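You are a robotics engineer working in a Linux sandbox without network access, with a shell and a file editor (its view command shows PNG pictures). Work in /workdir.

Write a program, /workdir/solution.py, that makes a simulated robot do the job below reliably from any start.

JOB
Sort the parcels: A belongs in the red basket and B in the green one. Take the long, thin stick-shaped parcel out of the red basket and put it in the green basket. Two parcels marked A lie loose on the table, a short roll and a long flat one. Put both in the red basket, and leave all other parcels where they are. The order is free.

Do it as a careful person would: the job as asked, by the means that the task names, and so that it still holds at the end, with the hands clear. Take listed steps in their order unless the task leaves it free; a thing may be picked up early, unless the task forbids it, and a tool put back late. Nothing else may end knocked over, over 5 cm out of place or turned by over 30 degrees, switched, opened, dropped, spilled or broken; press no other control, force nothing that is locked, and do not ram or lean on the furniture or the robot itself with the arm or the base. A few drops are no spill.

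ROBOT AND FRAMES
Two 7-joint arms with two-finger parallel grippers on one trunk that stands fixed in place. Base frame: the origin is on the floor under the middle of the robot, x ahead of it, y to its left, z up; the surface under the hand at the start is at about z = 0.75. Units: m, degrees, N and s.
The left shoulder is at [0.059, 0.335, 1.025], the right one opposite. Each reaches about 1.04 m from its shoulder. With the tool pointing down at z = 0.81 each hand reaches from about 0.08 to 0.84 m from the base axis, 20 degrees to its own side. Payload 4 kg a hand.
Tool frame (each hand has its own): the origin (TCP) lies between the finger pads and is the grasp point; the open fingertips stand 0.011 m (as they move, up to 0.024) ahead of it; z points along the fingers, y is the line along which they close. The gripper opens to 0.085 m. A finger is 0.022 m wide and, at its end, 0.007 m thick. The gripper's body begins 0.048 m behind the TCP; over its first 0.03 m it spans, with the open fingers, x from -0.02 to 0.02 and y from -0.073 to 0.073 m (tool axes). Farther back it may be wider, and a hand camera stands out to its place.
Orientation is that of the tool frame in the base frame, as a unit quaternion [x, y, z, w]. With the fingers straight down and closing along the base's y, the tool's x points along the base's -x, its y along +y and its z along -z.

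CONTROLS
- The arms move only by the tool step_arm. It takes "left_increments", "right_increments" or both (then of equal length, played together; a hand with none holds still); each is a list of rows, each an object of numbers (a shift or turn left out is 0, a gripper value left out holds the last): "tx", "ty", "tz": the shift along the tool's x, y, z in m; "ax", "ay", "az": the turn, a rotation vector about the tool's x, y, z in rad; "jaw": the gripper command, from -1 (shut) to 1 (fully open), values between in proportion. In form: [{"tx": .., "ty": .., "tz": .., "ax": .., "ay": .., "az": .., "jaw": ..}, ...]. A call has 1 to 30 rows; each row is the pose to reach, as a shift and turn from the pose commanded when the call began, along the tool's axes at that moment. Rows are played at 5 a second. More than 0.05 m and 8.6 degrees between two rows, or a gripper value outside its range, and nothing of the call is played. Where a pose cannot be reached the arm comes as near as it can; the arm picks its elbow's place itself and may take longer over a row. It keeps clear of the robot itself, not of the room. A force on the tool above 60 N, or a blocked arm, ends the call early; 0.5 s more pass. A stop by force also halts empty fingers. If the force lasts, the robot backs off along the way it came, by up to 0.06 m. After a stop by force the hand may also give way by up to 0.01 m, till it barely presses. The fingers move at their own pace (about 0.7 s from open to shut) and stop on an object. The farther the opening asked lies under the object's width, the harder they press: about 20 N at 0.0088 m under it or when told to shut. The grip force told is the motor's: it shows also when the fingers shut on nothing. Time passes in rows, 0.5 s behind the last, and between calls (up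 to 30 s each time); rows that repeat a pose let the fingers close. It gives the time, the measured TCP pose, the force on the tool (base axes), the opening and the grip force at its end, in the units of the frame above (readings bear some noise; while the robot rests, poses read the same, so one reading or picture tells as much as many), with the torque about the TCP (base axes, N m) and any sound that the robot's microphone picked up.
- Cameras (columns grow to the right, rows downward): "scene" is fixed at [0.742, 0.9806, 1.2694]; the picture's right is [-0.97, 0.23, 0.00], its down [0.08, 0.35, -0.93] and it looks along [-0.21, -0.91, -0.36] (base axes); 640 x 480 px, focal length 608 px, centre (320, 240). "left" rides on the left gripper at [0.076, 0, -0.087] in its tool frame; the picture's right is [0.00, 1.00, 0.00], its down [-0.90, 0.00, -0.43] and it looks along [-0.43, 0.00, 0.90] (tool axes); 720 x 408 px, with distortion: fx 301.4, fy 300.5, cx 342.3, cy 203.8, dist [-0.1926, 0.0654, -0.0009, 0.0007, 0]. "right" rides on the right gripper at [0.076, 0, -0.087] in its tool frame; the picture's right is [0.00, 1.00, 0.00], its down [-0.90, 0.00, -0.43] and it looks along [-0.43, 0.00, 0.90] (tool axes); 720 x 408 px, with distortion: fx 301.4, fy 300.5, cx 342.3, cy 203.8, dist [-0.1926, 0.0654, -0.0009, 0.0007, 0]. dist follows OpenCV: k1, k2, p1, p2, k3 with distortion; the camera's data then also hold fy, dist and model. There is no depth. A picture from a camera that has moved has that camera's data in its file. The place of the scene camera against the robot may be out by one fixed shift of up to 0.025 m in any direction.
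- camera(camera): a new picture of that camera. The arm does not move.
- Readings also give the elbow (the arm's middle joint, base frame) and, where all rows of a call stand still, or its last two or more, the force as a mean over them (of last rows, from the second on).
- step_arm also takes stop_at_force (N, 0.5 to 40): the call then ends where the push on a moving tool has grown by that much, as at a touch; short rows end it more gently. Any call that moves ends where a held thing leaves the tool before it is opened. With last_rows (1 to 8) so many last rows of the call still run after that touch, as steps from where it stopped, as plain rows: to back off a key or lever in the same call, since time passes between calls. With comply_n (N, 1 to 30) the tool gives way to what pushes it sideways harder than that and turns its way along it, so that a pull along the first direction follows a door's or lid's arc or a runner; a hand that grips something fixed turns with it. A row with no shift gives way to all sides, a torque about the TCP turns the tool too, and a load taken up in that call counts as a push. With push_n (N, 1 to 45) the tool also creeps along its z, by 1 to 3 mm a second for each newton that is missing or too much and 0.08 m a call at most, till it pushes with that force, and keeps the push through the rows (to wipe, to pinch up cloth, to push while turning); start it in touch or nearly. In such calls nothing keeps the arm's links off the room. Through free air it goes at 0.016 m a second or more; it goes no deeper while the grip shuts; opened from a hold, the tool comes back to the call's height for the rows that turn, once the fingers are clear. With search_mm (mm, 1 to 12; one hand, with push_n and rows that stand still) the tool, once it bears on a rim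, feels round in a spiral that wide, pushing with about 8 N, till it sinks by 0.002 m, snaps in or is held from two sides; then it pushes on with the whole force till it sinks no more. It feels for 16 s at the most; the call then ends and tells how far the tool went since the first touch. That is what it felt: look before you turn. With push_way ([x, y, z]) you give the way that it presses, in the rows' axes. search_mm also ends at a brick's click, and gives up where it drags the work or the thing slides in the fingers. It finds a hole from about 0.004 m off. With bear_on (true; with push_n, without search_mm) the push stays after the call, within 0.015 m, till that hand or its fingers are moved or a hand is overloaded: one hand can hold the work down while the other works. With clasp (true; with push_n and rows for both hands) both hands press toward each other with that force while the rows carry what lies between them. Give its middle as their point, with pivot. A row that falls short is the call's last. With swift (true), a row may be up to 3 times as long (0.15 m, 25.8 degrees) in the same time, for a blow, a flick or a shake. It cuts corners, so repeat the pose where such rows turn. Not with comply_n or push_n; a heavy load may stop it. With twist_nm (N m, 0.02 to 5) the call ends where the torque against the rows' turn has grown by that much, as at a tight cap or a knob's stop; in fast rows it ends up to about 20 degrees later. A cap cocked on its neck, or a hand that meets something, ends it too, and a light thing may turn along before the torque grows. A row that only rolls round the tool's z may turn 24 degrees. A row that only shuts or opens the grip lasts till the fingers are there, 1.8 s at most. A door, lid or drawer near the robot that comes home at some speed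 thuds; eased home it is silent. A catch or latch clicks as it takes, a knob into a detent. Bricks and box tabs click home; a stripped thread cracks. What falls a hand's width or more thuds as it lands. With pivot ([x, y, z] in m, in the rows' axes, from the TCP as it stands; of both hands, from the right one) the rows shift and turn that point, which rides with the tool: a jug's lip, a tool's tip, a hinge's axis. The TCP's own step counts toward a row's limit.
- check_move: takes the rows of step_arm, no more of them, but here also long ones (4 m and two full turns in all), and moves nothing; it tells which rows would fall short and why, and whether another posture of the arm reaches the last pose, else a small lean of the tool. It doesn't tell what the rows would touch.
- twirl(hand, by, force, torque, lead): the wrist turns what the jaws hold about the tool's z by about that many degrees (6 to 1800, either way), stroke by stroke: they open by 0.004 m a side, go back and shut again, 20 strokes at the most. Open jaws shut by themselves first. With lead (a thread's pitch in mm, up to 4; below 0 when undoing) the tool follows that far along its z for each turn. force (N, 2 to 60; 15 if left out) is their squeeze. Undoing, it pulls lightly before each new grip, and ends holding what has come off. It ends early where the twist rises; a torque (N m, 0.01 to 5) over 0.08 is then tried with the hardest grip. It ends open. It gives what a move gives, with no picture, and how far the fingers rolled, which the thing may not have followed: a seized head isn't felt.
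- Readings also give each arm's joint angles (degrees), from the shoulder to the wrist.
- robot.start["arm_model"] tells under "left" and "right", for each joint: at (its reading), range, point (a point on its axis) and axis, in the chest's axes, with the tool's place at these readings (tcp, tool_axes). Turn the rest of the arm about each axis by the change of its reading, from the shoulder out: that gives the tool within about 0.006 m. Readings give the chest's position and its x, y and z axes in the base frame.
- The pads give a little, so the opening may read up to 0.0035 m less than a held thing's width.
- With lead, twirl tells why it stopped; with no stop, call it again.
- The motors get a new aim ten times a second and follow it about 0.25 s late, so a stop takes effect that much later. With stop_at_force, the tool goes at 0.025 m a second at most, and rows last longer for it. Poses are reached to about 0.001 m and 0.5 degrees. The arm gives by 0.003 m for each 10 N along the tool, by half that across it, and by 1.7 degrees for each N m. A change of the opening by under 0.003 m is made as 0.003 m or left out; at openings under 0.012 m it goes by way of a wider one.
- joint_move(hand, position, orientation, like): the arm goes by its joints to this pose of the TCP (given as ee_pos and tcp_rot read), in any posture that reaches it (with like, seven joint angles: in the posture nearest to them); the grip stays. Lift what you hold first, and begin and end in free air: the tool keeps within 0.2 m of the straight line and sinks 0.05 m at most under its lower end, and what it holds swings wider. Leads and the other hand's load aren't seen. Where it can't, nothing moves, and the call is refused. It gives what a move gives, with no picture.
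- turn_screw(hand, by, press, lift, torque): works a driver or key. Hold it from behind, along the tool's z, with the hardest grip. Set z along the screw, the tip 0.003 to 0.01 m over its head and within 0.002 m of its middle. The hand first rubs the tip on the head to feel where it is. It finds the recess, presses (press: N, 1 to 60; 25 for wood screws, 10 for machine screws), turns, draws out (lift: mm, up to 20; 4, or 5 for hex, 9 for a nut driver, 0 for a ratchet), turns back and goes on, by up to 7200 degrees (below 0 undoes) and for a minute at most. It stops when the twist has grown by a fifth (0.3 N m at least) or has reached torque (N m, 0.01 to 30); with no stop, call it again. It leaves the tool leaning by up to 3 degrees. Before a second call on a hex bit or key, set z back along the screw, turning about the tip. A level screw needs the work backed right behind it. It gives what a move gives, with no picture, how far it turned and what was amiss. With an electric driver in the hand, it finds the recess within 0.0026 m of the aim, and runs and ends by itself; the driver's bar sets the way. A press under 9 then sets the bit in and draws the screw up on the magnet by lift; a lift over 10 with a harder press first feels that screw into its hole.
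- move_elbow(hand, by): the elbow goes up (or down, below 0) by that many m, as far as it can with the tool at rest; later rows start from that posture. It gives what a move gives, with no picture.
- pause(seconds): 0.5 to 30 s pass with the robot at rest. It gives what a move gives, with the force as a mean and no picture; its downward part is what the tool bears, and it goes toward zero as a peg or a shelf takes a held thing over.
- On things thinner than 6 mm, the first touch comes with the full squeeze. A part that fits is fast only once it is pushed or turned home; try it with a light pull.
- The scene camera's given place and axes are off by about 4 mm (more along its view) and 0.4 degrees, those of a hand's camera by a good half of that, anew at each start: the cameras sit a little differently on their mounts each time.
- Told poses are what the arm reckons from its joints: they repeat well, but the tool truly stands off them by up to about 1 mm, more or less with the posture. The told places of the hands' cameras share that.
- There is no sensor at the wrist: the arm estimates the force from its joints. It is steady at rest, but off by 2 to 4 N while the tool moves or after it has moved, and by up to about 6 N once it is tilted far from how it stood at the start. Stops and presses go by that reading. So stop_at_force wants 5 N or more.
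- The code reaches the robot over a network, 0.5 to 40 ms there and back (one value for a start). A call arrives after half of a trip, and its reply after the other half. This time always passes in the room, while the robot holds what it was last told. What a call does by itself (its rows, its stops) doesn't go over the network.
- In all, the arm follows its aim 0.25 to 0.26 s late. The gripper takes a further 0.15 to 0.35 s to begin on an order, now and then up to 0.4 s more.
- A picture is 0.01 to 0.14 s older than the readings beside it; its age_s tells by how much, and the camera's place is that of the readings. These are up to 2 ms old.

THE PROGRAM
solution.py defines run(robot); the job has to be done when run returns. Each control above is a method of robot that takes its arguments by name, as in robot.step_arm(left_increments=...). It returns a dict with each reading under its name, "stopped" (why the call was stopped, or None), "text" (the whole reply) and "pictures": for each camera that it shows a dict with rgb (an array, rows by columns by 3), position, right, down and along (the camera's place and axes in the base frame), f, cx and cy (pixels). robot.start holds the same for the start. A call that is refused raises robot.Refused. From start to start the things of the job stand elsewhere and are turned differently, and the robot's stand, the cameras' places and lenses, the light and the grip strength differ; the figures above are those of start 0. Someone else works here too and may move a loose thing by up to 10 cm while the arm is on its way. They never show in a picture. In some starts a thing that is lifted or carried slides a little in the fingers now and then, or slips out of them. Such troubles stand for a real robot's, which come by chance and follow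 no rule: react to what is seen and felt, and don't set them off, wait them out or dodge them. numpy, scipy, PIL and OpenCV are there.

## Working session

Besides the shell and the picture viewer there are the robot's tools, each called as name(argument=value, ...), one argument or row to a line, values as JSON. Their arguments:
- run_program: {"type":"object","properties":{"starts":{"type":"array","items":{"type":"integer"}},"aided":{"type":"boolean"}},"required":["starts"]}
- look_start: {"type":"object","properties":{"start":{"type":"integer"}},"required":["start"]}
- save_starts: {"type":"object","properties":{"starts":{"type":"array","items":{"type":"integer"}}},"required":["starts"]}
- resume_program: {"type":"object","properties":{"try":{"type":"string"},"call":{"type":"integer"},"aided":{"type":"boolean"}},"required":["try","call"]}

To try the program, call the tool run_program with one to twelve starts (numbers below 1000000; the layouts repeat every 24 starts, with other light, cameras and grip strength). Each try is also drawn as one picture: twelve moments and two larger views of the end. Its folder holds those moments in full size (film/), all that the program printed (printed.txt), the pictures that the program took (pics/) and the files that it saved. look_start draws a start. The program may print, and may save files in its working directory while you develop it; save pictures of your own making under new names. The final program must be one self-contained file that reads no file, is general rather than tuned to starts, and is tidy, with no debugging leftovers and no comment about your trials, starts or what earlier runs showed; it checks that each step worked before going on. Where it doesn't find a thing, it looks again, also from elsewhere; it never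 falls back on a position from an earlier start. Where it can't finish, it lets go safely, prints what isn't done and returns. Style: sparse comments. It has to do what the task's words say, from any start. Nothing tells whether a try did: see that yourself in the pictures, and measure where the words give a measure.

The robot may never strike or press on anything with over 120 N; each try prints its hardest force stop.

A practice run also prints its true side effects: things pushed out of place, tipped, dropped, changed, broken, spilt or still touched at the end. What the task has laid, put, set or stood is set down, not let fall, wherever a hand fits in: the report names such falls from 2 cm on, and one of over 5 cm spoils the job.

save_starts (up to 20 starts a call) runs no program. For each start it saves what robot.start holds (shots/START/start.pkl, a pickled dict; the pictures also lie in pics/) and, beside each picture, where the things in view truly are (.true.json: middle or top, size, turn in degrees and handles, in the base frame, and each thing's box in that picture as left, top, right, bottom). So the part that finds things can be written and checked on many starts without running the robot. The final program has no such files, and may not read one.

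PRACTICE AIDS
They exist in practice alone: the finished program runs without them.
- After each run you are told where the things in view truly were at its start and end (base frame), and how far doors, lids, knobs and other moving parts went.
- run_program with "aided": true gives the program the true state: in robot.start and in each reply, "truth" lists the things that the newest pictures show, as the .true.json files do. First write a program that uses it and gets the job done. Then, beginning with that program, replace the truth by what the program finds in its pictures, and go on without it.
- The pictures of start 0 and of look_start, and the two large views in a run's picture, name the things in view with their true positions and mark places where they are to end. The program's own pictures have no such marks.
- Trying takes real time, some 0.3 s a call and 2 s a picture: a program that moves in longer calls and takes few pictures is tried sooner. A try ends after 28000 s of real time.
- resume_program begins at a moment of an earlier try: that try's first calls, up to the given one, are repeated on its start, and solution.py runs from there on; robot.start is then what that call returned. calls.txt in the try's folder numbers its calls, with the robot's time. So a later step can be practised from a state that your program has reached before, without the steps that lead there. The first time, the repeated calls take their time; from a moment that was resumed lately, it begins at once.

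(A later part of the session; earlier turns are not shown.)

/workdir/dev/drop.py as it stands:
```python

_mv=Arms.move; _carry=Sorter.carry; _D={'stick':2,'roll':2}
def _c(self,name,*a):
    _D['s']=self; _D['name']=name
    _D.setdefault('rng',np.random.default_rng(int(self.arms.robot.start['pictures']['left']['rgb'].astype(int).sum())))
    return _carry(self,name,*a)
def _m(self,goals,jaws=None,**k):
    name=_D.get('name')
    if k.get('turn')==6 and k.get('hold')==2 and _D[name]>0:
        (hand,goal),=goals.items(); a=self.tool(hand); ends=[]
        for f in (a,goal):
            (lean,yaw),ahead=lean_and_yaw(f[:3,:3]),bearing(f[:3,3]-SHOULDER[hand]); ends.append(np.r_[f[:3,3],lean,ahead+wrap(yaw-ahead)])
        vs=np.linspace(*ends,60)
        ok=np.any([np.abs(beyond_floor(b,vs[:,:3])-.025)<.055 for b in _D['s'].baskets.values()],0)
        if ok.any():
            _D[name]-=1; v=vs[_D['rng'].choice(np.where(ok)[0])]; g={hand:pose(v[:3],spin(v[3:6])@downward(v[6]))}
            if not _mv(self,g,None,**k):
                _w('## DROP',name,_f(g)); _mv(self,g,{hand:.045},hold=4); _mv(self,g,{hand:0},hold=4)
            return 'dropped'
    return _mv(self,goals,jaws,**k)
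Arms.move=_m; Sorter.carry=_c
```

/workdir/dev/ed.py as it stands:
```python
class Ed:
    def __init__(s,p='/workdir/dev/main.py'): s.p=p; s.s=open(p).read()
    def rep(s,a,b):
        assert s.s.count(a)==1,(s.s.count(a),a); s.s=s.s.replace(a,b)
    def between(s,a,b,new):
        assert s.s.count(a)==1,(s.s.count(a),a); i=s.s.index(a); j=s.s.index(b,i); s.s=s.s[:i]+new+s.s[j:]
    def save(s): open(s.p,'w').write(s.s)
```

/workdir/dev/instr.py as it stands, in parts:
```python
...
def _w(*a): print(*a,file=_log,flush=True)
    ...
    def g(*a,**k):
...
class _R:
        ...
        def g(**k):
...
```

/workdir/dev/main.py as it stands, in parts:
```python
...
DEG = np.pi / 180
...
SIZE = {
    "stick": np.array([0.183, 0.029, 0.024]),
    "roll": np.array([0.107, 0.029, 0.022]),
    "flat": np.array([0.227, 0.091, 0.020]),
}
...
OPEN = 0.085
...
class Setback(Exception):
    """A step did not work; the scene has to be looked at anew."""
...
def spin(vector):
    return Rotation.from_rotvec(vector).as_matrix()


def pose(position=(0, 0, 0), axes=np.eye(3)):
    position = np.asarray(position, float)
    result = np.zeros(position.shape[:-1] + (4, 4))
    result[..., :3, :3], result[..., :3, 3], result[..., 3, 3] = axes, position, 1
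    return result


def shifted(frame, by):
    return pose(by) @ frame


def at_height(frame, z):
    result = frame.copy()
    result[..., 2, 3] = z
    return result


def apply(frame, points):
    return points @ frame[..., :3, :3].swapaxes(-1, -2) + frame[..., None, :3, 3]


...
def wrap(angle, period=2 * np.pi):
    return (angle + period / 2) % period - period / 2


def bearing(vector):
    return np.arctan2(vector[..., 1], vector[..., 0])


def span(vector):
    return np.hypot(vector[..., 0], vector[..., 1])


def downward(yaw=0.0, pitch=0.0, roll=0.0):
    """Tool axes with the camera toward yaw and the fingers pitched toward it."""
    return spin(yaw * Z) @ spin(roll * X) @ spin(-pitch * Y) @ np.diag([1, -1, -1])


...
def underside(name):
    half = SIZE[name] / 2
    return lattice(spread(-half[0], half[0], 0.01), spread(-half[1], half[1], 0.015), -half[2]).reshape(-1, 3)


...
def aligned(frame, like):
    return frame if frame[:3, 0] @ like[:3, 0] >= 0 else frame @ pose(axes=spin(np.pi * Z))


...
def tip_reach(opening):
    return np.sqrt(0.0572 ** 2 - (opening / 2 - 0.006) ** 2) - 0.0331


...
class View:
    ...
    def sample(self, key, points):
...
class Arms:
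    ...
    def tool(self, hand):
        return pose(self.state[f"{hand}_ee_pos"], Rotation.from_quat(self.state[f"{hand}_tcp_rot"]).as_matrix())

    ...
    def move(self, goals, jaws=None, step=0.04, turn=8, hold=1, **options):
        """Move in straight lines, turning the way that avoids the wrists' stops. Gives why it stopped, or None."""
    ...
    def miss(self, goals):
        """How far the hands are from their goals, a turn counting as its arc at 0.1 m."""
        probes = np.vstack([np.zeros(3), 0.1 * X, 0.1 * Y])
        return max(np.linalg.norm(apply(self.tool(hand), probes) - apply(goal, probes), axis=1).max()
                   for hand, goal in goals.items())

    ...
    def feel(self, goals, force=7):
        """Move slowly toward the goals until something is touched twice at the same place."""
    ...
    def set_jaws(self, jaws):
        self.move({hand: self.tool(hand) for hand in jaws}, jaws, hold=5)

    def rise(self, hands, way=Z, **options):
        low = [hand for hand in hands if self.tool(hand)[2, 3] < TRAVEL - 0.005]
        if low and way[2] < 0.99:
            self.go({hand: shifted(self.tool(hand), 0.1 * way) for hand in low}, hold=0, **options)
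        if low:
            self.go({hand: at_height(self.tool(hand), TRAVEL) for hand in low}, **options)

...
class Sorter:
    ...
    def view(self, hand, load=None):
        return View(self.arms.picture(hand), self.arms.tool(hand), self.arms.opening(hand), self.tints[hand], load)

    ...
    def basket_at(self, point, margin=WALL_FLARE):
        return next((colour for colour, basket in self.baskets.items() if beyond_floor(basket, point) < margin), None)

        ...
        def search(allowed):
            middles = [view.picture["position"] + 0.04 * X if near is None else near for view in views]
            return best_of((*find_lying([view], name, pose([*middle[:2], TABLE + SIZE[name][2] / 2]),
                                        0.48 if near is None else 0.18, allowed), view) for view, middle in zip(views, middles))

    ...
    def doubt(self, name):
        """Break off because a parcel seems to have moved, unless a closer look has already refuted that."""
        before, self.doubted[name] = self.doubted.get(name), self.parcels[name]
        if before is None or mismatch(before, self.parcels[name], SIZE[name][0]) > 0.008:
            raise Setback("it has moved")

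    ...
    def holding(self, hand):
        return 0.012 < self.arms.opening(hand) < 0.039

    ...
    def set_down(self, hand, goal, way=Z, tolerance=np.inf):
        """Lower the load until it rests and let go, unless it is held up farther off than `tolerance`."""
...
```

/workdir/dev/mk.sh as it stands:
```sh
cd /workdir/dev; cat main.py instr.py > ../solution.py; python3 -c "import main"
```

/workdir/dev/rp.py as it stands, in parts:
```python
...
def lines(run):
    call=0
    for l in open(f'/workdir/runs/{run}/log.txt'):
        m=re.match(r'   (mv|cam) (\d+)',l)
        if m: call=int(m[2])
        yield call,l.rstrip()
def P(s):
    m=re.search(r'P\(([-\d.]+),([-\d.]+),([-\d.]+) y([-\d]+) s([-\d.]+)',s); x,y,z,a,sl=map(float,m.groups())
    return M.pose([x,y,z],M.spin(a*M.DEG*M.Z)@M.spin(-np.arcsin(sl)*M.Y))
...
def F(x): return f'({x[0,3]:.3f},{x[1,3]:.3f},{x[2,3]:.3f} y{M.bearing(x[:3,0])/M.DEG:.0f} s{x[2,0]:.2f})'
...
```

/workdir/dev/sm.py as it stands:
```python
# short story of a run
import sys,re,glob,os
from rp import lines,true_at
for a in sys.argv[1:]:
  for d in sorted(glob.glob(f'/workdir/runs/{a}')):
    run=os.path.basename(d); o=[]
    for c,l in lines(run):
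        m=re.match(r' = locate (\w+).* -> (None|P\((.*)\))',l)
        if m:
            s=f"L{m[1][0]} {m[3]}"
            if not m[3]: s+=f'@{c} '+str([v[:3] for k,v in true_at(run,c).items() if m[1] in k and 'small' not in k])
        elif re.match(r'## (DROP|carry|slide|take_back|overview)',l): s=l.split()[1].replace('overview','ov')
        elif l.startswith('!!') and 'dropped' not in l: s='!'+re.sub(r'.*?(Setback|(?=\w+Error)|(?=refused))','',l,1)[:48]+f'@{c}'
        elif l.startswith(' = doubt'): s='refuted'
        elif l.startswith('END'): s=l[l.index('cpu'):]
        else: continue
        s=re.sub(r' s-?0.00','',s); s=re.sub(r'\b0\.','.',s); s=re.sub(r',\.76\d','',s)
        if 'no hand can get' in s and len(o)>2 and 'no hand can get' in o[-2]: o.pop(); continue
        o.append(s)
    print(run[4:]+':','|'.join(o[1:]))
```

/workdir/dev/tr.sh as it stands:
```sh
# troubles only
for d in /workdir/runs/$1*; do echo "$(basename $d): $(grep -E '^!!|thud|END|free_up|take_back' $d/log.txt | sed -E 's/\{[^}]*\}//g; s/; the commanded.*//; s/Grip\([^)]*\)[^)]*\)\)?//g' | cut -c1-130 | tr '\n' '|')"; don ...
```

```bash
cd /workdir/dev && cp main.py main_v5.py && python3 - <<'E'
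from ed import Ed
e=Ed()
e.rep('''    return np.sum(view.sample("wood", apply(frame, underside(name)[None] * [0.88, 0.75, 0])) > 0.5) > 8
''','''    inner = underside(name)[None] * np.r_[1 - (0.028, 0.023) / SIZE[name][:2], 0]
    return np.sum(view.sample("wood", apply(frame, inner)) > 0.5) > 8
''')
e.rep('''    def confirm_basket(self,''','''    def confirm_at_hand(self, name, hand):
        if shows_wood(self.view(hand), name, self.parcels[name]):
            self.doubt(name)

    def confirm_basket(self,''')
e.rep('''"""A last look before touching a parcel; gives its corrected pose."""''','''"""A look from just above a parcel; gives its corrected pose."""''')
e.between('''        if arms.miss({hand: goal}) < 0.007:''','''    def set_down(''','''        try:
            if arms.miss({hand: goal}) > 0.007:
                raise Setback("the fingers did not get round it")
            self.confirm_at_hand(name, hand)
            arms.set_jaws({hand: 0.0})
            if not self.holding(hand):
                arms.set_jaws({hand: grip.opening})
                raise Setback("the fingers did not get hold of it")
        except Setback:
            self.astray.add(name)
            arms.rise([hand], grip.way, step=0.02)
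            raise

''')
e.rep('''            if name == "flat" and shows_wood(self.view(hand), name, self.parcels[name]):
                self.doubt(name)
''','''            if name == "flat":
                self.confirm_at_hand(name, hand)
''')
e.rep('''        if shows_wood(self.view("right"), "flat", origin):
            self.doubt("flat")
''','''        self.confirm_at_hand("flat", "right")
''')
e.save()
E
cat >> instr.py <<'E'
_sw=shows_wood
def shows_wood(view,name,frame):
    w=view.sample("wood", apply(frame, underside(name)[None] * np.r_[1 - (0.028, 0.023) / SIZE[name][:2], 0]))
    _w(' = woodcount',name,int(np.sum(w>.5)),int(np.isfinite(w).sum()),w.size); return _sw(view,name,frame)
E
cat > off.py <<'E'

_cf=Sorter.confirm; _O={'stick':[.07,-.07],'roll':[.045,-.045]}
def _c(self,name,hands):
    f=_cf(self,name,hands)
    if _O.get(name) and not self.basket_at(f[:3,3]):
        d=_O[name].pop(); g=shifted(f,d*f[:3,0])
        if not self.basket_at(g[:3,3],.11): _w('## OFFSET',name,d); f=self.parcels[name]=g
    return f
Sorter.confirm=_c
E
cat main.py instr.py off.py > ../solution.py; python3 -c "import main"; grep -n -A12 "## slide flat" ../runs/028_start70/log.txt | grep -E "##|push_n" | sed -E 's/np.float64//g; s/push_way[^}]*//' | cut -c1-210
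```

```text
236:## slide flat Grip(0.25 left T(0.000,-0.006,0.023 y-90 l15) w0.085 ('left', (0.0), (0.0), (0.01), 15)) call 151
247-   mv 159 291.9 {left:T(0.495,0.567,0.784 y9 l15)} {hold:4,push_n:12,} -> T(0.495,0.568,0.783 y9 l15) F[-3.6, -2.0, 12.0] w0.0855 g2.1 j[-37, 39, -6, 111, -8, 16, 30] 
248-   mv 160 294.8 {left:T(0.542,0.418,0.783 y10 l15)} {step:0.015,turn:4.500,push_n:12,} -> T(0.544,0.420,0.783 y10 l15) F[-0.5, 3.8, 12.2] w0.0855 g2.7 j[-8, 38, 4, 113, -12, 14, 12] 
261:## slide flat Grip(0.25 left T(0.000,-0.006,0.023 y-90 l15) w0.085 ('left', (0.0), (0.0), (0.01), 15)) call 166
272-   mv 174 317.1 {left:T(0.520,0.234,0.783 y11 l15)} {hold:4,push_n:12,} -> T(0.520,0.233,0.783 y11 l15) F[-4.2, -0.9, 12.2] w0.0855 g2.4 j[26, 37, 14, 116, -9, 14, -18] 
273-   mv 175 318.0 {left:T(0.523,0.229,0.783 y11 l15)} {step:0.015,turn:4.500,push_n:12,} -> T(0.525,0.229,0.783 y11 l15) F[0.2, 0.7, 11.9] w0.0855 g1.3 j[27, 38, 15, 115, -9, 15, -19] 
285:## slide flat Grip(0.25 left T(0.000,-0.006,0.023 y-90 l15) w0.085 ('left', (0.0), (0.0), (0.01), 15)) call 180
296-   mv 188 337.5 {left:T(0.523,0.229,0.784 y10 l15)} {hold:4,push_n:12,} -> T(0.523,0.229,0.783 y10 l15) F[-3.4, 0.2, 11.5] w0.0855 g2.1 j[23, 37, 10, 115, 2, 15, -28] 
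297-   mv 189 339.0 {left:T(0.523,0.228,0.783 y-4 l15)} {step:0.015,turn:4.500,push_n:12,} -> T(0.524,0.226,0.783 y-4 l15) F[-2.1, -2.5, 12.9] w0.0855 g2.8 j[16, 37, 2, 116, 7, 12, -17] 
```

run_program(
  starts=[20,4],
  aided=true,
)

```text
start 20: the program ran to its end; ended at 396 s after 225 calls; force stops 0; side effects: none; picture: runs/029_start20/film.png
truly, at the start (base frame, m): thin stick parcel middle [0.694, 0.134, 0.766], turned -20.0 degrees; green basket top [0.797, -0.315, 0.754], turned 32.0 degrees; long flat parcel middle [0.438, 0.078, 0.76], turned 103.0 degrees; red basket top [0.713, 0.195, 0.754], turned -91.0 degrees; short roll parcel middle [0.414, -0.378, 0.761], turned -92.0 degrees; square parcel middle [0.648, 0.076, 0.77], turned -96.0 degrees; small flat parcel middle [0.63, 0.263, 0.761], turned -109.0 degrees; red basket middle [0.713, 0.195, 0.81], turned -91.0 degrees; tiny parcel middle [0.734, 0.069, 0.761], turned -2.0 degrees
truly, at the end (base frame, m): thin stick parcel middle [0.773, -0.266, 0.766], turned -22.0 degrees; green basket top [0.793, -0.309, 0.754], turned 33.0 degrees; long flat parcel middle [0.651, 0.202, 0.786], turned 91.0 degrees; red basket top [0.713, 0.195, 0.754], turned -91.0 degrees; short roll parcel middle [0.655, 0.16, 0.765], turned -20.0 degrees; parcel 2041 4531 middle [0.682, -0.312, 0.775], turned 37.0 degrees; small flat parcel middle [0.63, 0.263, 0.761], turned -109.0 degrees
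truly, parts that move: right drawer of the table slides from 0 (shut) to 310 (open) mm: 0 at the start, 0 to 0 on the way, 0 at the end
All three parcels are in their baskets.

start 4: the program ran to its end; ended at 365 s after 215 calls; force stops 0; side effects: none; picture: runs/029_start4/film.png
truly, at the start (base frame, m): thin stick parcel middle [0.744, 0.084, 0.766], turned -20.0 degrees; green basket top [0.689, -0.413, 0.754], turned 161.0 degrees; long flat parcel middle [0.488, 0.068, 0.76], turned -80.0 degrees; red basket top [0.763, 0.145, 0.754], turned -91.0 degrees; short roll parcel middle [0.427, -0.142, 0.761], turned -143.0 degrees
truly, at the end (base frame, m): thin stick parcel middle [0.646, -0.401, 0.766], turned -110.0 degrees; green basket top [0.689, -0.413, 0.754], turned 161.0 degrees; long flat parcel middle [0.694, 0.159, 0.786], turned -93.0 degrees; red basket top [0.763, 0.145, 0.754], turned -91.0 degrees; short roll parcel middle [0.723, 0.104, 0.765], turned -30.0 degrees; green basket middle [0.689, -0.413, 0.81], turned 161.0 degrees
All three parcels are in their baskets.
```

```bash
cd /workdir/dev && for s in 20 4; do grep -E "OFFSET|woodcount|^!!|## carry|TT green|doubt" ../runs/029_start$s/log.txt | sed -E 's/Grip\(([0-9.]+) (\w+) T\(([^)]*)\)[^)]*\)\)/G(\2 \3)/' | cut -c1-100 | tr '\n' '|'; echo; echo; done
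```

```text
## carry stick G(left -0.043,0.002,0.018 y1 l13) P(0.440,-0.133,0.762 y-30 s0.00) call 30| = woodcount stick 0 54 60|## carry stick G(right -0.006,0.000,0.017 y0 l20) P(0.833,-0.270,0.766 y-10 s0.00) call 46|## OFFSET stick -0.07| = woodcount stick 12 51 60|!! doubt stick Setback('it has moved') call 52|## carry stick G(right -0.009,0.000,0.018 y0 l28) P(0.828,-0.292,0.766 y-30 s0.00) call 67|## OFFSET stick 0.07| = woodcount stick 6 51 60|  TT green basket [0.793, -0.309, 0.81] 33.0 0 [0.75, 0.87] call 79|## carry roll G(right 0.003,0.000,0.017 y0 l11) P(0.470,-0.148,0.761 y-90 s0.00) call 107|## OFFSET roll -0.045|!! carry roll G(right 0.003,0.000,0.017 y0 l11) P(0.470,-0.148,0.761 y-90 s0.00) Setback('the finger|## carry roll G(right -0.003,0.000,0.017 y180 l11) P(0.470,-0.148,0.761 y-90 s0.00) call 129|## OFFSET roll 0.045| = woodcount roll 12 36 36|!! doubt roll Setback('it has moved') call 135|## carry roll G(right 0.003,-0.000,0.017 y180 l11) P(0.470,-0.148,0.761 y-90 s0.00) call 151| = woodcount roll 0 36 36|## carry roll G(left 0.000,0.000,0.015 y0 l0) P(0.655,0.160,0.765 y-20 s0.00) call 168| = woodcount roll 0 36 36|!! set_down left T(0.655,0.160,0.780 y-20 l0) Setback('it slipped from the fingers') call 182|## carry_flat {left:Grip(0.00 left T(0.124,0.000,0.014 y180 l0) w0.044 clasp),right:Grip(0.00 right | = woodcount flat 0 172 192|

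## carry stick G(left -0.038,0.005,0.021 y2 l24) P(0.515,-0.178,0.762 y-105 s0.00) call 50| = woodcount stick 0 60 60|## carry stick G(right 0.013,0.000,0.016 y0 l11) P(0.644,-0.405,0.766 y70 s0.00) call 66| = woodcount stick 0 60 60|## carry roll G(right 0.000,0.000,0.015 y0 l0) P(0.500,-0.148,0.761 y45 s0.00) call 106|## OFFSET roll -0.045| = woodcount roll 36 36 36|!! doubt roll Setback('it has moved') call 112|## carry roll G(right 0.000,0.000,0.015 y0 l0) P(0.500,-0.148,0.761 y45 s0.00) call 127| = woodcount roll 0 36 36|## carry roll G(left 0.007,-0.000,0.018 y180 l20) P(0.720,0.105,0.765 y150 s0.00) call 142| = woodcount roll 0 36 36| = woodcount flat 0 130 192|## carry_flat {left:Grip(0.00 left T(0.124,0.000,0.014 y180 l0) w0.044 clasp),right:Grip(0.00 right | = woodcount flat 0 171 192|
```

```bash
cd /workdir/dev && python3 - <<'E'
from ed import Ed
e=Ed()
e.rep('''np.sum(view.sample("wood", apply(frame, inner)) > 0.5) > 8''','''np.mean(view.sample("wood", apply(frame, inner)) > 0.5) > 0.045''')
e.save()
E
sed -n 228,305p ../runs/028_start70/log.txt | grep -E "plan_|push_n|\?\?|locate" | sed -E 's/np.float64//g; s/push_way[^}]*//; s/Grip\([^w]*w/G/g' | cut -c1-230
```

```text
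 = locate flat -> P(0.491,0.567,0.760 y-80 s0.00) 0.3s
 = plan_clasp  -> [{left:G0.044 clasp),right:G0.085 clasp)},P(0.696,0.202,0.805 y89 s0.00)] 1.1s
 = plan_slide  -> [G0.085 ('left', (0.0), (0.0), (0.01), 15)),.] 0.5s
   mv 159 291.9 {left:T(0.495,0.567,0.784 y9 l15)} {hold:4,push_n:12,} -> T(0.495,0.568,0.783 y9 l15) F[-3.6, -2.0, 12.0] w0.0855 g2.1 j[-37, 39, -6, 111, -8, 16, 30] 
   mv 160 294.8 {left:T(0.542,0.418,0.783 y10 l15)} {step:0.015,turn:4.500,push_n:12,} -> T(0.544,0.420,0.783 y10 l15) F[-0.5, 3.8, 12.2] w0.0855 g2.7 j[-8, 38, 4, 113, -12, 14, 12] 
   mv 161 296.3 {left:T(0.542,0.416,0.783 y-4 l15)} {step:0.015,turn:4.500,push_n:12,} -> T(0.541,0.416,0.782 y-3 l15) F[-1.3, 0.3, 12.3] w0.087 g6.0 j[-15, 38, -3, 113, -7, 15, 23] 
   mv 162 299.6 {left:T(0.523,0.228,0.782 y-1 l15)} {step:0.015,turn:4.500,push_n:12,} -> T(0.520,0.228,0.782 y-3 l15) F[-0.3, 2.3, 13.2] w0.087 g6.2 j[22, 37, 11, 117, -13, 12, 1] 
  ?? call 163 stopped in row 3 (left hand): the held thing left the tool; the commanded pose is now the measured one
 = locate flat -> P(0.518,0.232,0.760 y-79 s0.00) 0.3s
 = plan_clasp  -> [{left:G0.044 clasp),right:G0.085 clasp)},P(0.696,0.202,0.805 y89 s0.00)] 1.0s
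 = plan_slide  -> [G0.085 ('left', (0.0), (0.0), (0.01), 15)),.] 0.1s
   mv 174 317.1 {left:T(0.520,0.234,0.783 y11 l15)} {hold:4,push_n:12,} -> T(0.520,0.233,0.783 y11 l15) F[-4.2, -0.9, 12.2] w0.0855 g2.4 j[26, 37, 14, 116, -9, 14, -18] 
   mv 175 318.0 {left:T(0.523,0.229,0.783 y11 l15)} {step:0.015,turn:4.500,push_n:12,} -> T(0.525,0.229,0.783 y11 l15) F[0.2, 0.7, 11.9] w0.0855 g1.3 j[27, 38, 15, 115, -9, 15, -19] 
   mv 176 319.8 {left:T(0.523,0.228,0.783 y-4 l15)} {step:0.015,turn:4.500,push_n:12,} -> T(0.524,0.227,0.782 y-4 l15) F[0.9, 0.4, 11.7] w0.0866 g5.1 j[17, 37, 5, 116, -3, 12, -7] 
  ?? call 177 stopped in row 3 (left hand): the held thing left the tool; the commanded pose is now the measured one
 = locate flat -> P(0.520,0.228,0.760 y-80 s0.00) 0.3s
 = plan_clasp  -> [{left:G0.044 clasp),right:G0.085 clasp)},P(0.696,0.202,0.805 y89 s0.00)] 1.4s
 = plan_slide  -> [G0.085 ('left', (0.0), (0.0), (0.01), 15)),.] 0.1s
   mv 188 337.5 {left:T(0.523,0.229,0.784 y10 l15)} {hold:4,push_n:12,} -> T(0.523,0.229,0.783 y10 l15) F[-3.4, 0.2, 11.5] w0.0855 g2.1 j[23, 37, 10, 115, 2, 15, -28] 
   mv 189 339.0 {left:T(0.523,0.228,0.783 y-4 l15)} {step:0.015,turn:4.500,push_n:12,} -> T(0.524,0.226,0.783 y-4 l15) F[-2.1, -2.5, 12.9] w0.0855 g2.8 j[16, 37, 2, 116, 7, 12, -17] 
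 = locate flat -> P(0.520,0.228,0.760 y86 s0.00) 0.3s
 = plan_clasp  -> [{left:G0.044 clasp),right:G0.085 clasp)},P(0.696,0.202,0.805 y89 s0.00)] 1.5s
```

```bash
cd /workdir/dev && cat > t24.py <<'E'
from rp import *
import sys
ok=[]
for d in sorted(sum([glob.glob(f'/workdir/runs/{a}/log.txt') for a in sys.argv[1:]],[])):
    run=d.split('/')[-2]; cur=None; last=None
    for c,l in lines(run):
        if l.startswith('## slide'):
            cur=dict(g=re.search(r'T\(([^)]*)\)',l)[1],h=re.search('left|right',l)[0],y=[],f=[],w=[],b=last) if 'flat' in l and 'T(' in l else None
        if cur and 'push_n' in l and l.startswith('   mv'):
            m=re.search(r'-> T\([^ ]* y([-\d]+) l\d+\) F.* w([\d.]+) g([\d.]+)',l); cur['y'].append(int(m[1])); cur['f'].append(float(m[3]))
        if l.startswith(' = locate flat') and 'P(' in l:
            last=M.bearing(P(l[l.index('->'):])[:3,0])/M.DEG
            if cur and cur['y']:
                t=M.wrap(cur['y'][-1]-cur['y'][0],360); lag=M.wrap(t-(last-cur['b']),180)*np.sign(t or 1)
                if abs(lag)>5: print(run,c,cur['h'],cur['g'],'turn',t,'lag',round(lag),cur['f'])
                else: ok.append((abs(t),cur['g'].split()[-1],max(cur['f'])))
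            cur=None
from collections import Counter
print(Counter(g for t,g,f in ok if t>8), np.percentile([f for t,g,f in ok if t>8],[10,50,90,100]))
E
python3 -W ignore t24.py '01[1-9]*' '02*'
```

```text
013_start38 148 right 0.000,-0.008,0.023 y-90 l15 turn -35.0 lag 16 [2.9, 2.4, 5.4]
013_start46 151 left 0.000,-0.008,0.023 y-90 l15 turn -15.0 lag 17 [0.6, 1.8, 3.7, 3.2]
014_start52 151 right 0.000,-0.008,0.023 y-90 l15 turn -14.0 lag 10 [0.6, 1.0, 2.4]
014_start52 180 right 0.000,-0.008,0.023 y-90 l15 turn -7.0 lag 7 [0.3, 0.6, 3.0]
016_start12 249 left 0.000,-0.006,0.023 y-90 l15 turn 58.0 lag 8 [1.9, 2.5, 4.9, 6.6]
028_start69 129 right 0.000,0.006,0.023 y90 l15 turn -100.0 lag 8 [0.7, 1.2, 0.9, 1.9]
028_start70 166 left 0.000,-0.006,0.023 y-90 l15 turn -12.0 lag 13 [2.1, 2.7, 6.0, 6.2]
028_start70 180 left 0.000,-0.006,0.023 y-90 l15 turn -15.0 lag 14 [2.4, 1.3, 5.1]
Counter({'l15': 32, 'l0': 15}) [0.66 1.5  2.74 4.  ]
```

```bash
cd /workdir/dev && cat > x3.py <<'E'

def run(robot):
    a=Arms(robot); hand=HAND
    def flat():
        t=[t for t in robot.camera(camera=hand)['truth'] if 'long flat' in t['name']][0]
        return aligned(pose(t['centre'],spin(t['yaw']*DEG*Z)),pose(axes=spin(np.pi/2*Z)))
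    f=flat(); home=np.array([.47,f[1,3],.76])
    for pitch,off,force in ((15,0,12),(15,.05,12),(15,-.05,12),(0,0,12),(28,0,12),(15,0,20),(7,0,12),(15,0,7)):
        out=[]
        for k in range(4):
            axes=downward(-np.pi/2,pitch*DEG); g=pose(np.array([off,0,.01])-axes@(-0.009*np.sign(pitch),0,tip_reach(OPEN)),axes)
            s=f@g; a.move({hand:shifted(s,.02*Z)},{hand:OPEN}); a.feel({hand:shifted(s,-.005*Z)},force=6)
            press={"push_n":force,"push_way":(-s[2,:3]).tolist()}
            a.move({hand:a.tool(hand)},hold=4,**press)
            y0=bearing(f[:3,0]); t=20*DEG*(-1 if y0>np.pi/2 else 1)
            goal=at_height(pose(f[:3,3],spin((y0+t)*Z))@g,a.tool(hand)[2,3])
            a.move({hand:goal},step=.015,turn=4.5,**press); ff=a.state[hand+'_finger_force']
            a.move({hand:shifted(goal,.04*Z)},step=.02); a.move({hand:shifted(goal,.04*Z)},step=.02)
            n=flat(); out.append(f'{(bearing(n[:3,0])-y0)/t*20:.0f}/{span(n[:3,3]-f[:3,3])*1e3:.0f}mm/g{ff}'); f=n
        print(pitch,off,force,*out)
E
(cat main.py x3.py; echo 'HAND="left"') > ../solution.py
```

```text
(no output)
```

resume_program(
  try="028_start70",
  call=166,
  aided=true,
)

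```text
start 70: the program ran to its end; ended at 608 s after 257 calls; force stops 0; side effects: none; picture: runs/030_start70/film.png
truly, at the start (base frame, m): thin stick parcel middle [0.744, 0.134, 0.766], turned -20.0 degrees; green basket top [0.752, -0.225, 0.754], turned 0.0 degrees; long flat parcel middle [0.49, 0.566, 0.76], turned -80.0 degrees; red basket top [0.763, 0.196, 0.754], turned -91.0 degrees; short roll parcel middle [0.49, -0.176, 0.761], turned 65.0 degrees; parcel 2041 4531 middle [0.657, -0.167, 0.775], turned 4.0 degrees; square parcel middle [0.698, 0.076, 0.77], turned -96.0 degrees; parcel 4253 8915 middle [0.657, -0.282, 0.771], turned -3.0 degrees; green basket middle [0.752, -0.225, 0.81], turned 0.0 degrees; small flat parcel middle [0.68, 0.263, 0.761], turned -109.0 degrees
truly, at the end (base frame, m): thin stick parcel middle [0.804, -0.184, 0.766], turned -150.0 degrees; long flat parcel middle [0.489, 0.239, 0.76], turned -107.0 degrees; red basket top [0.763, 0.195, 0.754], turned -91.0 degrees; short roll parcel middle [0.724, 0.186, 0.765], turned 81.0 degrees; small flat parcel middle [0.68, 0.263, 0.761], turned -109.0 degrees; square parcel middle [0.698, 0.074, 0.77], turned -96.0 degrees; red basket middle [0.763, 0.195, 0.81], turned -91.0 degrees; big parcel middle [0.824, 0.248, 0.786], turned -92.0 degrees; tiny parcel middle [0.784, 0.069, 0.761], turned -2.0 degrees; parcel 4253 8915 middle [0.657, -0.282, 0.771], turned -3.0 degrees; parcel 2041 4531 middle [0.657, -0.167, 0.775], turned 4.0 degrees
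15 0 12 20/1mm/g2.3 18/1mm/g3.1 19/1mm/g2.1 19/1mm/g2.3
15 0.05 12 19/2mm/g2.8 19/2mm/g2.9 18/2mm/g2.9 19/1mm/g2.4
15 -0.05 12 20/1mm/g2.5 18/1mm/g2.9 19/3mm/g3.1 18/1mm/g3.0
0 0 12 20/1mm/g1.3 19/1mm/g2.7 20/1mm/g2.0 20/1mm/g2.4
28 0 12 19/1mm/g2.8 7/5mm/g4.4 12/2mm/g3.8 19/1mm/g2.7
15 0 20 19/2mm/g2.7 20/2mm/g2.5 19/2mm/g2.7 19/3mm/g2.0
7 0 12 20/3mm/g2.3 19/4mm/g2.0 19/1mm/g2.0 19/1mm/g2.0
15 0 7 17/2mm/g2.4 19/2mm/g1.6 17/2mm/g1.8 19/0mm/g2.1
```

```bash
cd /workdir/dev && sh mk.sh
```

```text
(no output)
```

run_program(
  starts=[77,78,79,80,81,82,83,84,85,86],
)

```text
start 77: the program ran to its end; ended at 369 s after 204 calls; force stops 0; side effects: none; picture: runs/031_start77/film.png
truly, at the start (base frame, m): thin stick parcel middle [0.744, 0.134, 0.766], turned -20.0 degrees; long flat parcel middle [0.473, 0.507, 0.76], turned 60.0 degrees; red basket top [0.763, 0.195, 0.754], turned -91.0 degrees; short roll parcel middle [0.678, -0.059, 0.761], turned 52.0 degrees; small flat parcel middle [0.68, 0.263, 0.761], turned -109.0 degrees
truly, at the end (base frame, m): thin stick parcel middle [0.695, -0.341, 0.766], turned -60.0 degrees; long flat parcel middle [0.704, 0.203, 0.786], turned 93.0 degrees; red basket top [0.763, 0.195, 0.754], turned -91.0 degrees; short roll parcel middle [0.707, 0.158, 0.765], turned 160.0 degrees
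truly, parts that move: right drawer of the table slides from 0 (shut) to 310 (open) mm: 0 at the start, 0 to 0 on the way, 0 at the end; left drawer of the table slides from 0 (shut) to 310 (open) mm: 0 at the start, 0 to 0 on the way, 0 at the end
All three parcels are in their baskets.

start 78: the program ran to its end; ended at 516 s after 300 calls; force stops 0; side effects: none; picture: runs/031_start78/film.png
truly, at the start (base frame, m): thin stick parcel middle [0.794, 0.184, 0.766], turned -20.0 degrees; green basket top [0.902, -0.195, 0.754], turned -59.0 degrees; long flat parcel middle [0.473, 0.454, 0.76], turned -77.0 degrees; red basket top [0.813, 0.246, 0.754], turned -91.0 degrees; short roll parcel middle [0.58, 0.149, 0.761], turned 75.0 degrees
truly, at the end (base frame, m): thin stick parcel middle [0.916, -0.204, 0.766], turned -160.0 degrees; green basket top [0.902, -0.195, 0.754], turned -59.0 degrees; long flat parcel middle [0.752, 0.272, 0.783], turned -93.0 degrees; red basket top [0.813, 0.246, 0.754], turned -91.0 degrees; short roll parcel middle [0.781, 0.203, 0.765], turned -40.0 degrees
All three parcels are in their baskets.

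start 79: the program ran to its end; ended at 316 s after 171 calls; force stops 0; side effects: none; picture: runs/031_start79/film.png
truly, at the start (base frame, m): thin stick parcel middle [0.744, 0.134, 0.766], turned -20.0 degrees; green basket top [0.549, -0.285, 0.754], turned 5.0 degrees; long flat parcel middle [0.463, 0.312, 0.76], turned -36.0 degrees; red basket top [0.763, 0.195, 0.754], turned -91.0 degrees; short roll parcel middle [0.45, -0.012, 0.761], turned -126.0 degrees; parcel 2041 4531 middle [0.449, -0.235, 0.775], turned 9.0 degrees; green basket middle [0.549, -0.285, 0.81], turned 5.0 degrees; parcel 4253 8915 middle [0.459, -0.35, 0.771], turned 2.0 degrees
truly, at the end (base frame, m): thin stick parcel middle [0.607, -0.258, 0.766], turned -40.0 degrees; green basket top [0.549, -0.285, 0.754], turned 5.0 degrees; long flat parcel middle [0.702, 0.195, 0.787], turned -90.0 degrees; red basket top [0.763, 0.195, 0.754], turned -91.0 degrees; short roll parcel middle [0.722, 0.153, 0.765], turned -30.0 degrees; parcel 4253 8915 middle [0.459, -0.35, 0.771], turned 2.0 degrees; green basket middle [0.549, -0.285, 0.81], turned 5.0 degrees; parcel 2041 4531 middle [0.449, -0.235, 0.775], turned 9.0 degrees
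All three parcels are in their baskets.

start 80: the program ran to its end; ended at 387 s after 222 calls; force stops 0; side effects: none; picture: runs/031_start80/film.png
truly, at the start (base frame, m): thin stick parcel middle [0.744, 0.084, 0.766], turned -20.0 degrees; long flat parcel middle [0.55, 0.315, 0.76], turned -87.0 degrees; red basket top [0.763, 0.145, 0.754], turned -91.0 degrees; short roll parcel middle [0.583, 0.032, 0.761], turned -81.0 degrees
truly, at the end (base frame, m): thin stick parcel middle [0.771, -0.51, 0.766], turned -10.0 degrees; long flat parcel middle [0.701, 0.143, 0.787], turned -93.0 degrees; red basket top [0.763, 0.145, 0.754], turned -91.0 degrees; short roll parcel middle [0.713, 0.097, 0.765], turned -30.0 degrees
truly, parts that move: right drawer of the table slides from 0 (shut) to 310 (open) mm: 0 at the start, 0 to 0 on the way, 0 at the end; left drawer of the table slides from 0 (shut) to 310 (open) mm: 0 at the start, 0 to 0 on the way, 0 at the end
All three parcels are in their baskets.

start 81: the program ran to its end; ended at 430 s after 241 calls; force stops 0; side effects: none; picture: runs/031_start81/film.png
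truly, at the start (base frame, m): thin stick parcel middle [0.694, 0.084, 0.766], turned -20.0 degrees; green basket top [0.671, -0.537, 0.754], turned -92.0 degrees; long flat parcel middle [0.434, -0.14, 0.76], turned 101.0 degrees; red basket top [0.713, 0.146, 0.754], turned -91.0 degrees; short roll parcel middle [0.463, -0.506, 0.761], turned 96.0 degrees; square parcel middle [0.648, 0.026, 0.77], turned -96.0 degrees; parcel 4253 8915 middle [0.618, -0.44, 0.771], turned -95.0 degrees; red basket middle [0.713, 0.146, 0.81], turned -91.0 degrees
truly, at the end (base frame, m): thin stick parcel middle [0.657, -0.593, 0.766], turned -140.0 degrees; long flat parcel middle [0.654, 0.154, 0.787], turned 91.0 degrees; red basket top [0.713, 0.145, 0.754], turned -91.0 degrees; parcel 4253 8915 middle [0.618, -0.44, 0.771], turned -95.0 degrees; green basket middle [0.671, -0.537, 0.81], turned -92.0 degrees; parcel 2041 4531 middle [0.733, -0.445, 0.775], turned -88.0 degrees
truly, parts that move: right drawer of the table slides from 0 (shut) to 310 (open) mm: 0 at the start, 0 to 0 on the way, 0 at the end
All three parcels are in their baskets.

start 82: the program ran to its end; ended at 282 s after 155 calls; force stops 0; side effects: none; picture: runs/031_start82/film.png
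truly, at the start (base frame, m): thin stick parcel middle [0.694, 0.184, 0.766], turned -20.0 degrees; green basket top [0.81, -0.153, 0.754], turned 91.0 degrees; long flat parcel middle [0.382, 0.582, 0.76], turned 138.0 degrees; red basket top [0.713, 0.245, 0.754], turned -91.0 degrees; short roll parcel middle [0.446, 0.03, 0.761], turned -36.0 degrees; square parcel middle [0.648, 0.126, 0.77], turned -96.0 degrees; small flat parcel middle [0.63, 0.313, 0.761], turned -109.0 degrees
truly, at the end (base frame, m): thin stick parcel middle [0.778, -0.102, 0.766], turned -130.0 degrees; green basket top [0.81, -0.153, 0.754], turned 91.0 degrees; long flat parcel middle [0.655, 0.251, 0.786], turned 93.0 degrees; red basket top [0.713, 0.245, 0.754], turned -91.0 degrees; small flat parcel middle [0.63, 0.313, 0.761], turned -109.0 degrees
truly, parts that move: right drawer of the table slides from 0 (shut) to 310 (open) mm: 0 at the start, 0 to 0 on the way, 0 at the end; left drawer of the table slides from 0 (shut) to 310 (open) mm: 0 at the start, 0 to 0 on the way, 0 at the end
All three parcels are in their baskets.

start 83: the program ran to its end; ended at 362 s after 197 calls; force stops 0; side effects: none; picture: runs/031_start83/film.png
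truly, at the start (base frame, m): thin stick parcel middle [0.694, 0.184, 0.766], turned -20.0 degrees; green basket top [0.703, -0.402, 0.754], turned 76.0 degrees; long flat parcel middle [0.406, 0.199, 0.76], turned 150.0 degrees; red basket top [0.713, 0.245, 0.754], turned -91.0 degrees; short roll parcel middle [0.323, -0.164, 0.761], turned 60.0 degrees; small flat parcel middle [0.63, 0.313, 0.761], turned -109.0 degrees; square parcel middle [0.648, 0.126, 0.77], turned -96.0 degrees; red basket middle [0.713, 0.245, 0.81], turned -91.0 degrees
truly, at the end (base frame, m): thin stick parcel middle [0.682, -0.347, 0.766], turned -70.0 degrees; long flat parcel middle [0.655, 0.249, 0.787], turned 92.0 degrees; red basket top [0.713, 0.245, 0.754], turned -91.0 degrees; short roll parcel middle [0.679, 0.199, 0.765], turned 150.0 degrees; parcel 2041 4531 middle [0.624, -0.481, 0.775], turned 81.0 degrees; green basket middle [0.703, -0.402, 0.81], turned 76.0 degrees; small flat parcel middle [0.63, 0.313, 0.761], turned -109.0 degrees; parcel 4253 8915 middle [0.736, -0.508, 0.771], turned 74.0 degrees
All three parcels are in their baskets.

start 84: the program ran to its end; ended at 282 s after 155 calls; force stops 0; side effects: none; picture: runs/031_start84/film.png
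truly, at the start (base frame, m): thin stick parcel middle [0.794, 0.084, 0.766], turned -20.0 degrees; green basket top [0.769, -0.386, 0.754], turned 0.0 degrees; long flat parcel middle [0.499, 0.286, 0.76], turned 31.0 degrees; red basket top [0.813, 0.145, 0.754], turned -91.0 degrees; short roll parcel middle [0.528, 0.02, 0.761], turned 55.0 degrees; parcel 2041 4531 middle [0.674, -0.328, 0.775], turned 4.0 degrees
truly, at the end (base frame, m): thin stick parcel middle [0.816, -0.425, 0.766], turned -30.0 degrees; green basket top [0.769, -0.386, 0.754], turned 0.0 degrees; long flat parcel middle [0.75, 0.149, 0.787], turned 90.0 degrees; red basket top [0.813, 0.145, 0.754], turned -91.0 degrees; short roll parcel middle [0.773, 0.097, 0.765], turned -30.0 degrees; parcel 4253 8915 middle [0.674, -0.443, 0.771], turned -3.0 degrees; parcel 2041 4531 middle [0.674, -0.328, 0.775], turned 4.0 degrees
All three parcels are in their baskets.

start 85: the program ran to its end; ended at 362 s after 195 calls; force stops 0; side effects: none; picture: runs/031_start85/film.png
truly, at the start (base frame, m): thin stick parcel middle [0.744, 0.184, 0.766], turned -20.0 degrees; green basket top [0.771, -0.43, 0.754], turned -86.0 degrees; long flat parcel middle [0.503, 0.32, 0.76], turned -75.0 degrees; red basket top [0.763, 0.246, 0.754], turned -91.0 degrees; short roll parcel middle [0.423, -0.15, 0.761], turned 33.0 degrees; square parcel middle [0.698, 0.126, 0.77], turned -96.0 degrees; small flat parcel middle [0.68, 0.313, 0.761], turned -109.0 degrees
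truly, at the end (base frame, m): thin stick parcel middle [0.766, -0.459, 0.766], turned -150.0 degrees; long flat parcel middle [0.703, 0.247, 0.787], turned -88.0 degrees; red basket top [0.763, 0.245, 0.754], turned -91.0 degrees; short roll parcel middle [0.721, 0.202, 0.765], turned 150.0 degrees; parcel 4253 8915 middle [0.707, -0.339, 0.771], turned -89.0 degrees; small flat parcel middle [0.68, 0.313, 0.761], turned -109.0 degrees
truly, parts that move: right drawer of the table slides from 0 (shut) to 310 (open) mm: 0 at the start, 0 to 0 on the way, 0 at the end; left drawer of the table slides from 0 (shut) to 310 (open) mm: 0 at the start, 0 to 0 on the way, 0 at the end
All three parcels are in their baskets.

start 86: the program ran to its end; ended at 320 s after 170 calls; force stops 0; side effects: none; picture: runs/031_start86/film.png
truly, at the start (base frame, m): thin stick parcel middle [0.744, 0.134, 0.766], turned -20.0 degrees; green basket top [0.838, -0.375, 0.754], turned 174.0 degrees; long flat parcel middle [0.491, 0.121, 0.76], turned 119.0 degrees; red basket top [0.763, 0.195, 0.754], turned -91.0 degrees; short roll parcel middle [0.444, -0.449, 0.761], turned 171.0 degrees
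truly, at the end (base frame, m): thin stick parcel middle [0.783, -0.343, 0.766], turned -50.0 degrees; green basket top [0.838, -0.375, 0.754], turned 174.0 degrees; long flat parcel middle [0.696, 0.204, 0.786], turned 87.0 degrees; red basket top [0.763, 0.195, 0.754], turned -91.0 degrees; short roll parcel middle [0.707, 0.161, 0.765], turned 160.0 degrees
All three parcels are in their baskets.
```

```bash
cd /workdir/dev; python3 -W ignore sm.py '031_start7[78]' '031_start8[0135]' | sed "s/('the fingers did not get hold of it') call [0-9]*/EMPTY/g; s/('stopped in row[^@]*/SLIP/g; s/('it has moved') call [0-9]*/MOVED/g"; grep -h woodcount ../runs/031*/log.txt | awk '{print $3,$4}' | sort | uniq -c | tr '\n' ';' | tr -s ' '; echo; grep -c move_elbow ../runs/031*/calls.txt | cut -d: -f2 | tr '\n' ' ';  grep -h END ../runs/031*/log.txt | cut -d' ' -f3 | tr '\n' ' '; sh tr.sh 031 | grep -E "start(79|82|84|86)" | cut -c1-300
```

```text
start77: Ls .741,.133 y-19|carry|Ls .484,.145 y-60|carry|!MOVED@54|Ls .515,.207 y-60|carry|Ls .695,-.343 y-60|Lr .681,-.062 y52|carry|Lr .548,-.077 y75|carry|Lr .702,.158 y-20|Lf .471,.506 y60|slide|Lf .517,.230 y87|carry_flat|Lf .700,.199,.787 y-88|cpu 43 MB 268
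start78: Ls .794,.185 y-19|carry|!SLIP@38|Ls .797,.191 y-24|carry|Ls .484,.088 y-75|carry|Ls .917,-.205 y20|Lr .580,.150 y75|carry|Lr .546,.121 y-75|carry|!SLIP@144|Lr .496,.113 y-76|carry|!SLIP@168|Lr .629,.191 y-70|carry|!SLIP@189|Lr .625,.203 y-69|carry|!SLIP@213|Lr .697,-.034 y-4|carry|Lr .780,.205 y-40|Lf .473,.455 y-77|slide|Lf .562,.225 y83|carry_flat|Lf .751,.270,.787 y85|cpu 65 MB 267
start80: Ls .741,.079 y-19|carry|!SLIP@38|Ls .737,.072 y-23|carry|Ls .487,-.121 y-29|carry|Ls .768,-.511 y-10|Lr .581,.029 y-81|slide|Lr .526,.071 y-82|carry|Lr .710,.093 y-30|Lf .550,.310 y-87|slide|!MOVED@163|Lf .562,.371 y-87|slide|Lf .516,.226 y85|carry_flat|Lf .700,.136,.805 y85|cpu 53 MB 269
start81: Ls .697,.084 y-19|carry|Ls .459,.150 y-60|carry|!('the fingers did not get round it') call 54@54|Ls .424,.103 y-58|carry|!SLIP@77|Ls .433,.097 y-71|carry|!SLIP@101|Ls .429,.100 y-74|carry|!SLIP@125|Ls .435,.091 y-77|carry|Ls .661,-.599 y40|Lr .467,-.510 y-84|carry|Lr .679,.132 y79|Lf .439,-.140 y-79|carry_flat|Lf .658,.152,.787 y-90|cpu 49 MB 267
start83: Ls .694,.178 y-20|carry|Ls .488,-.065 y-90|carry|Ls .681,-.351 y-70|Lr .324,-.169 y60|carry|Lr .397,-.151 y60|carry|!MOVED@109|Lr .393,-.240 y60|carry|Lr .679,.195 y-29|Lf .406,.195 y-31|slide|Lf .458,.226 y-88|carry_flat|Lf .658,.241,.805 y-89|cpu 40 MB 268
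start85: Ls .744,.183 y-20|carry|Ls .516,.044 y-75|carry|!MOVED@52|Ls .422,.083 y-74|carry|Ls .769,-.458 y30|Lr .424,-.148 y33|carry|Lr .472,-.147 y60|carry|Lr .721,.201 y-30|Lf .503,.320 y-75|slide|Lf .518,.225 y-90|carry_flat|Lf .702,.243,.787 y-89|cpu 44 MB 268
 19 flat 0; 1 flat 34; 20 roll 0; 1 roll 36; 25 stick 0; 1 stick 54; 1 stick 60;
0 0 0 0 0 0 0 0 0 0 -0.3928 -0.365 -0.3672 -0.448 -0.5412 -0.3649 -0.4231 -0.4021 -0.466 -0.494 031_start79: END elbow -0.3672 cpu 36 MB 268|
031_start82: END elbow -0.3649 cpu 35 MB 263|
031_start84: END elbow -0.4021 cpu 36 MB 268|
031_start86: END elbow -0.494 cpu 39 MB 263|
```

```bash
cd /workdir/dev && cp main.py main_v6.py && cat main.py instr.py drop.py > ../solution.py
```

```text
(no output)
```

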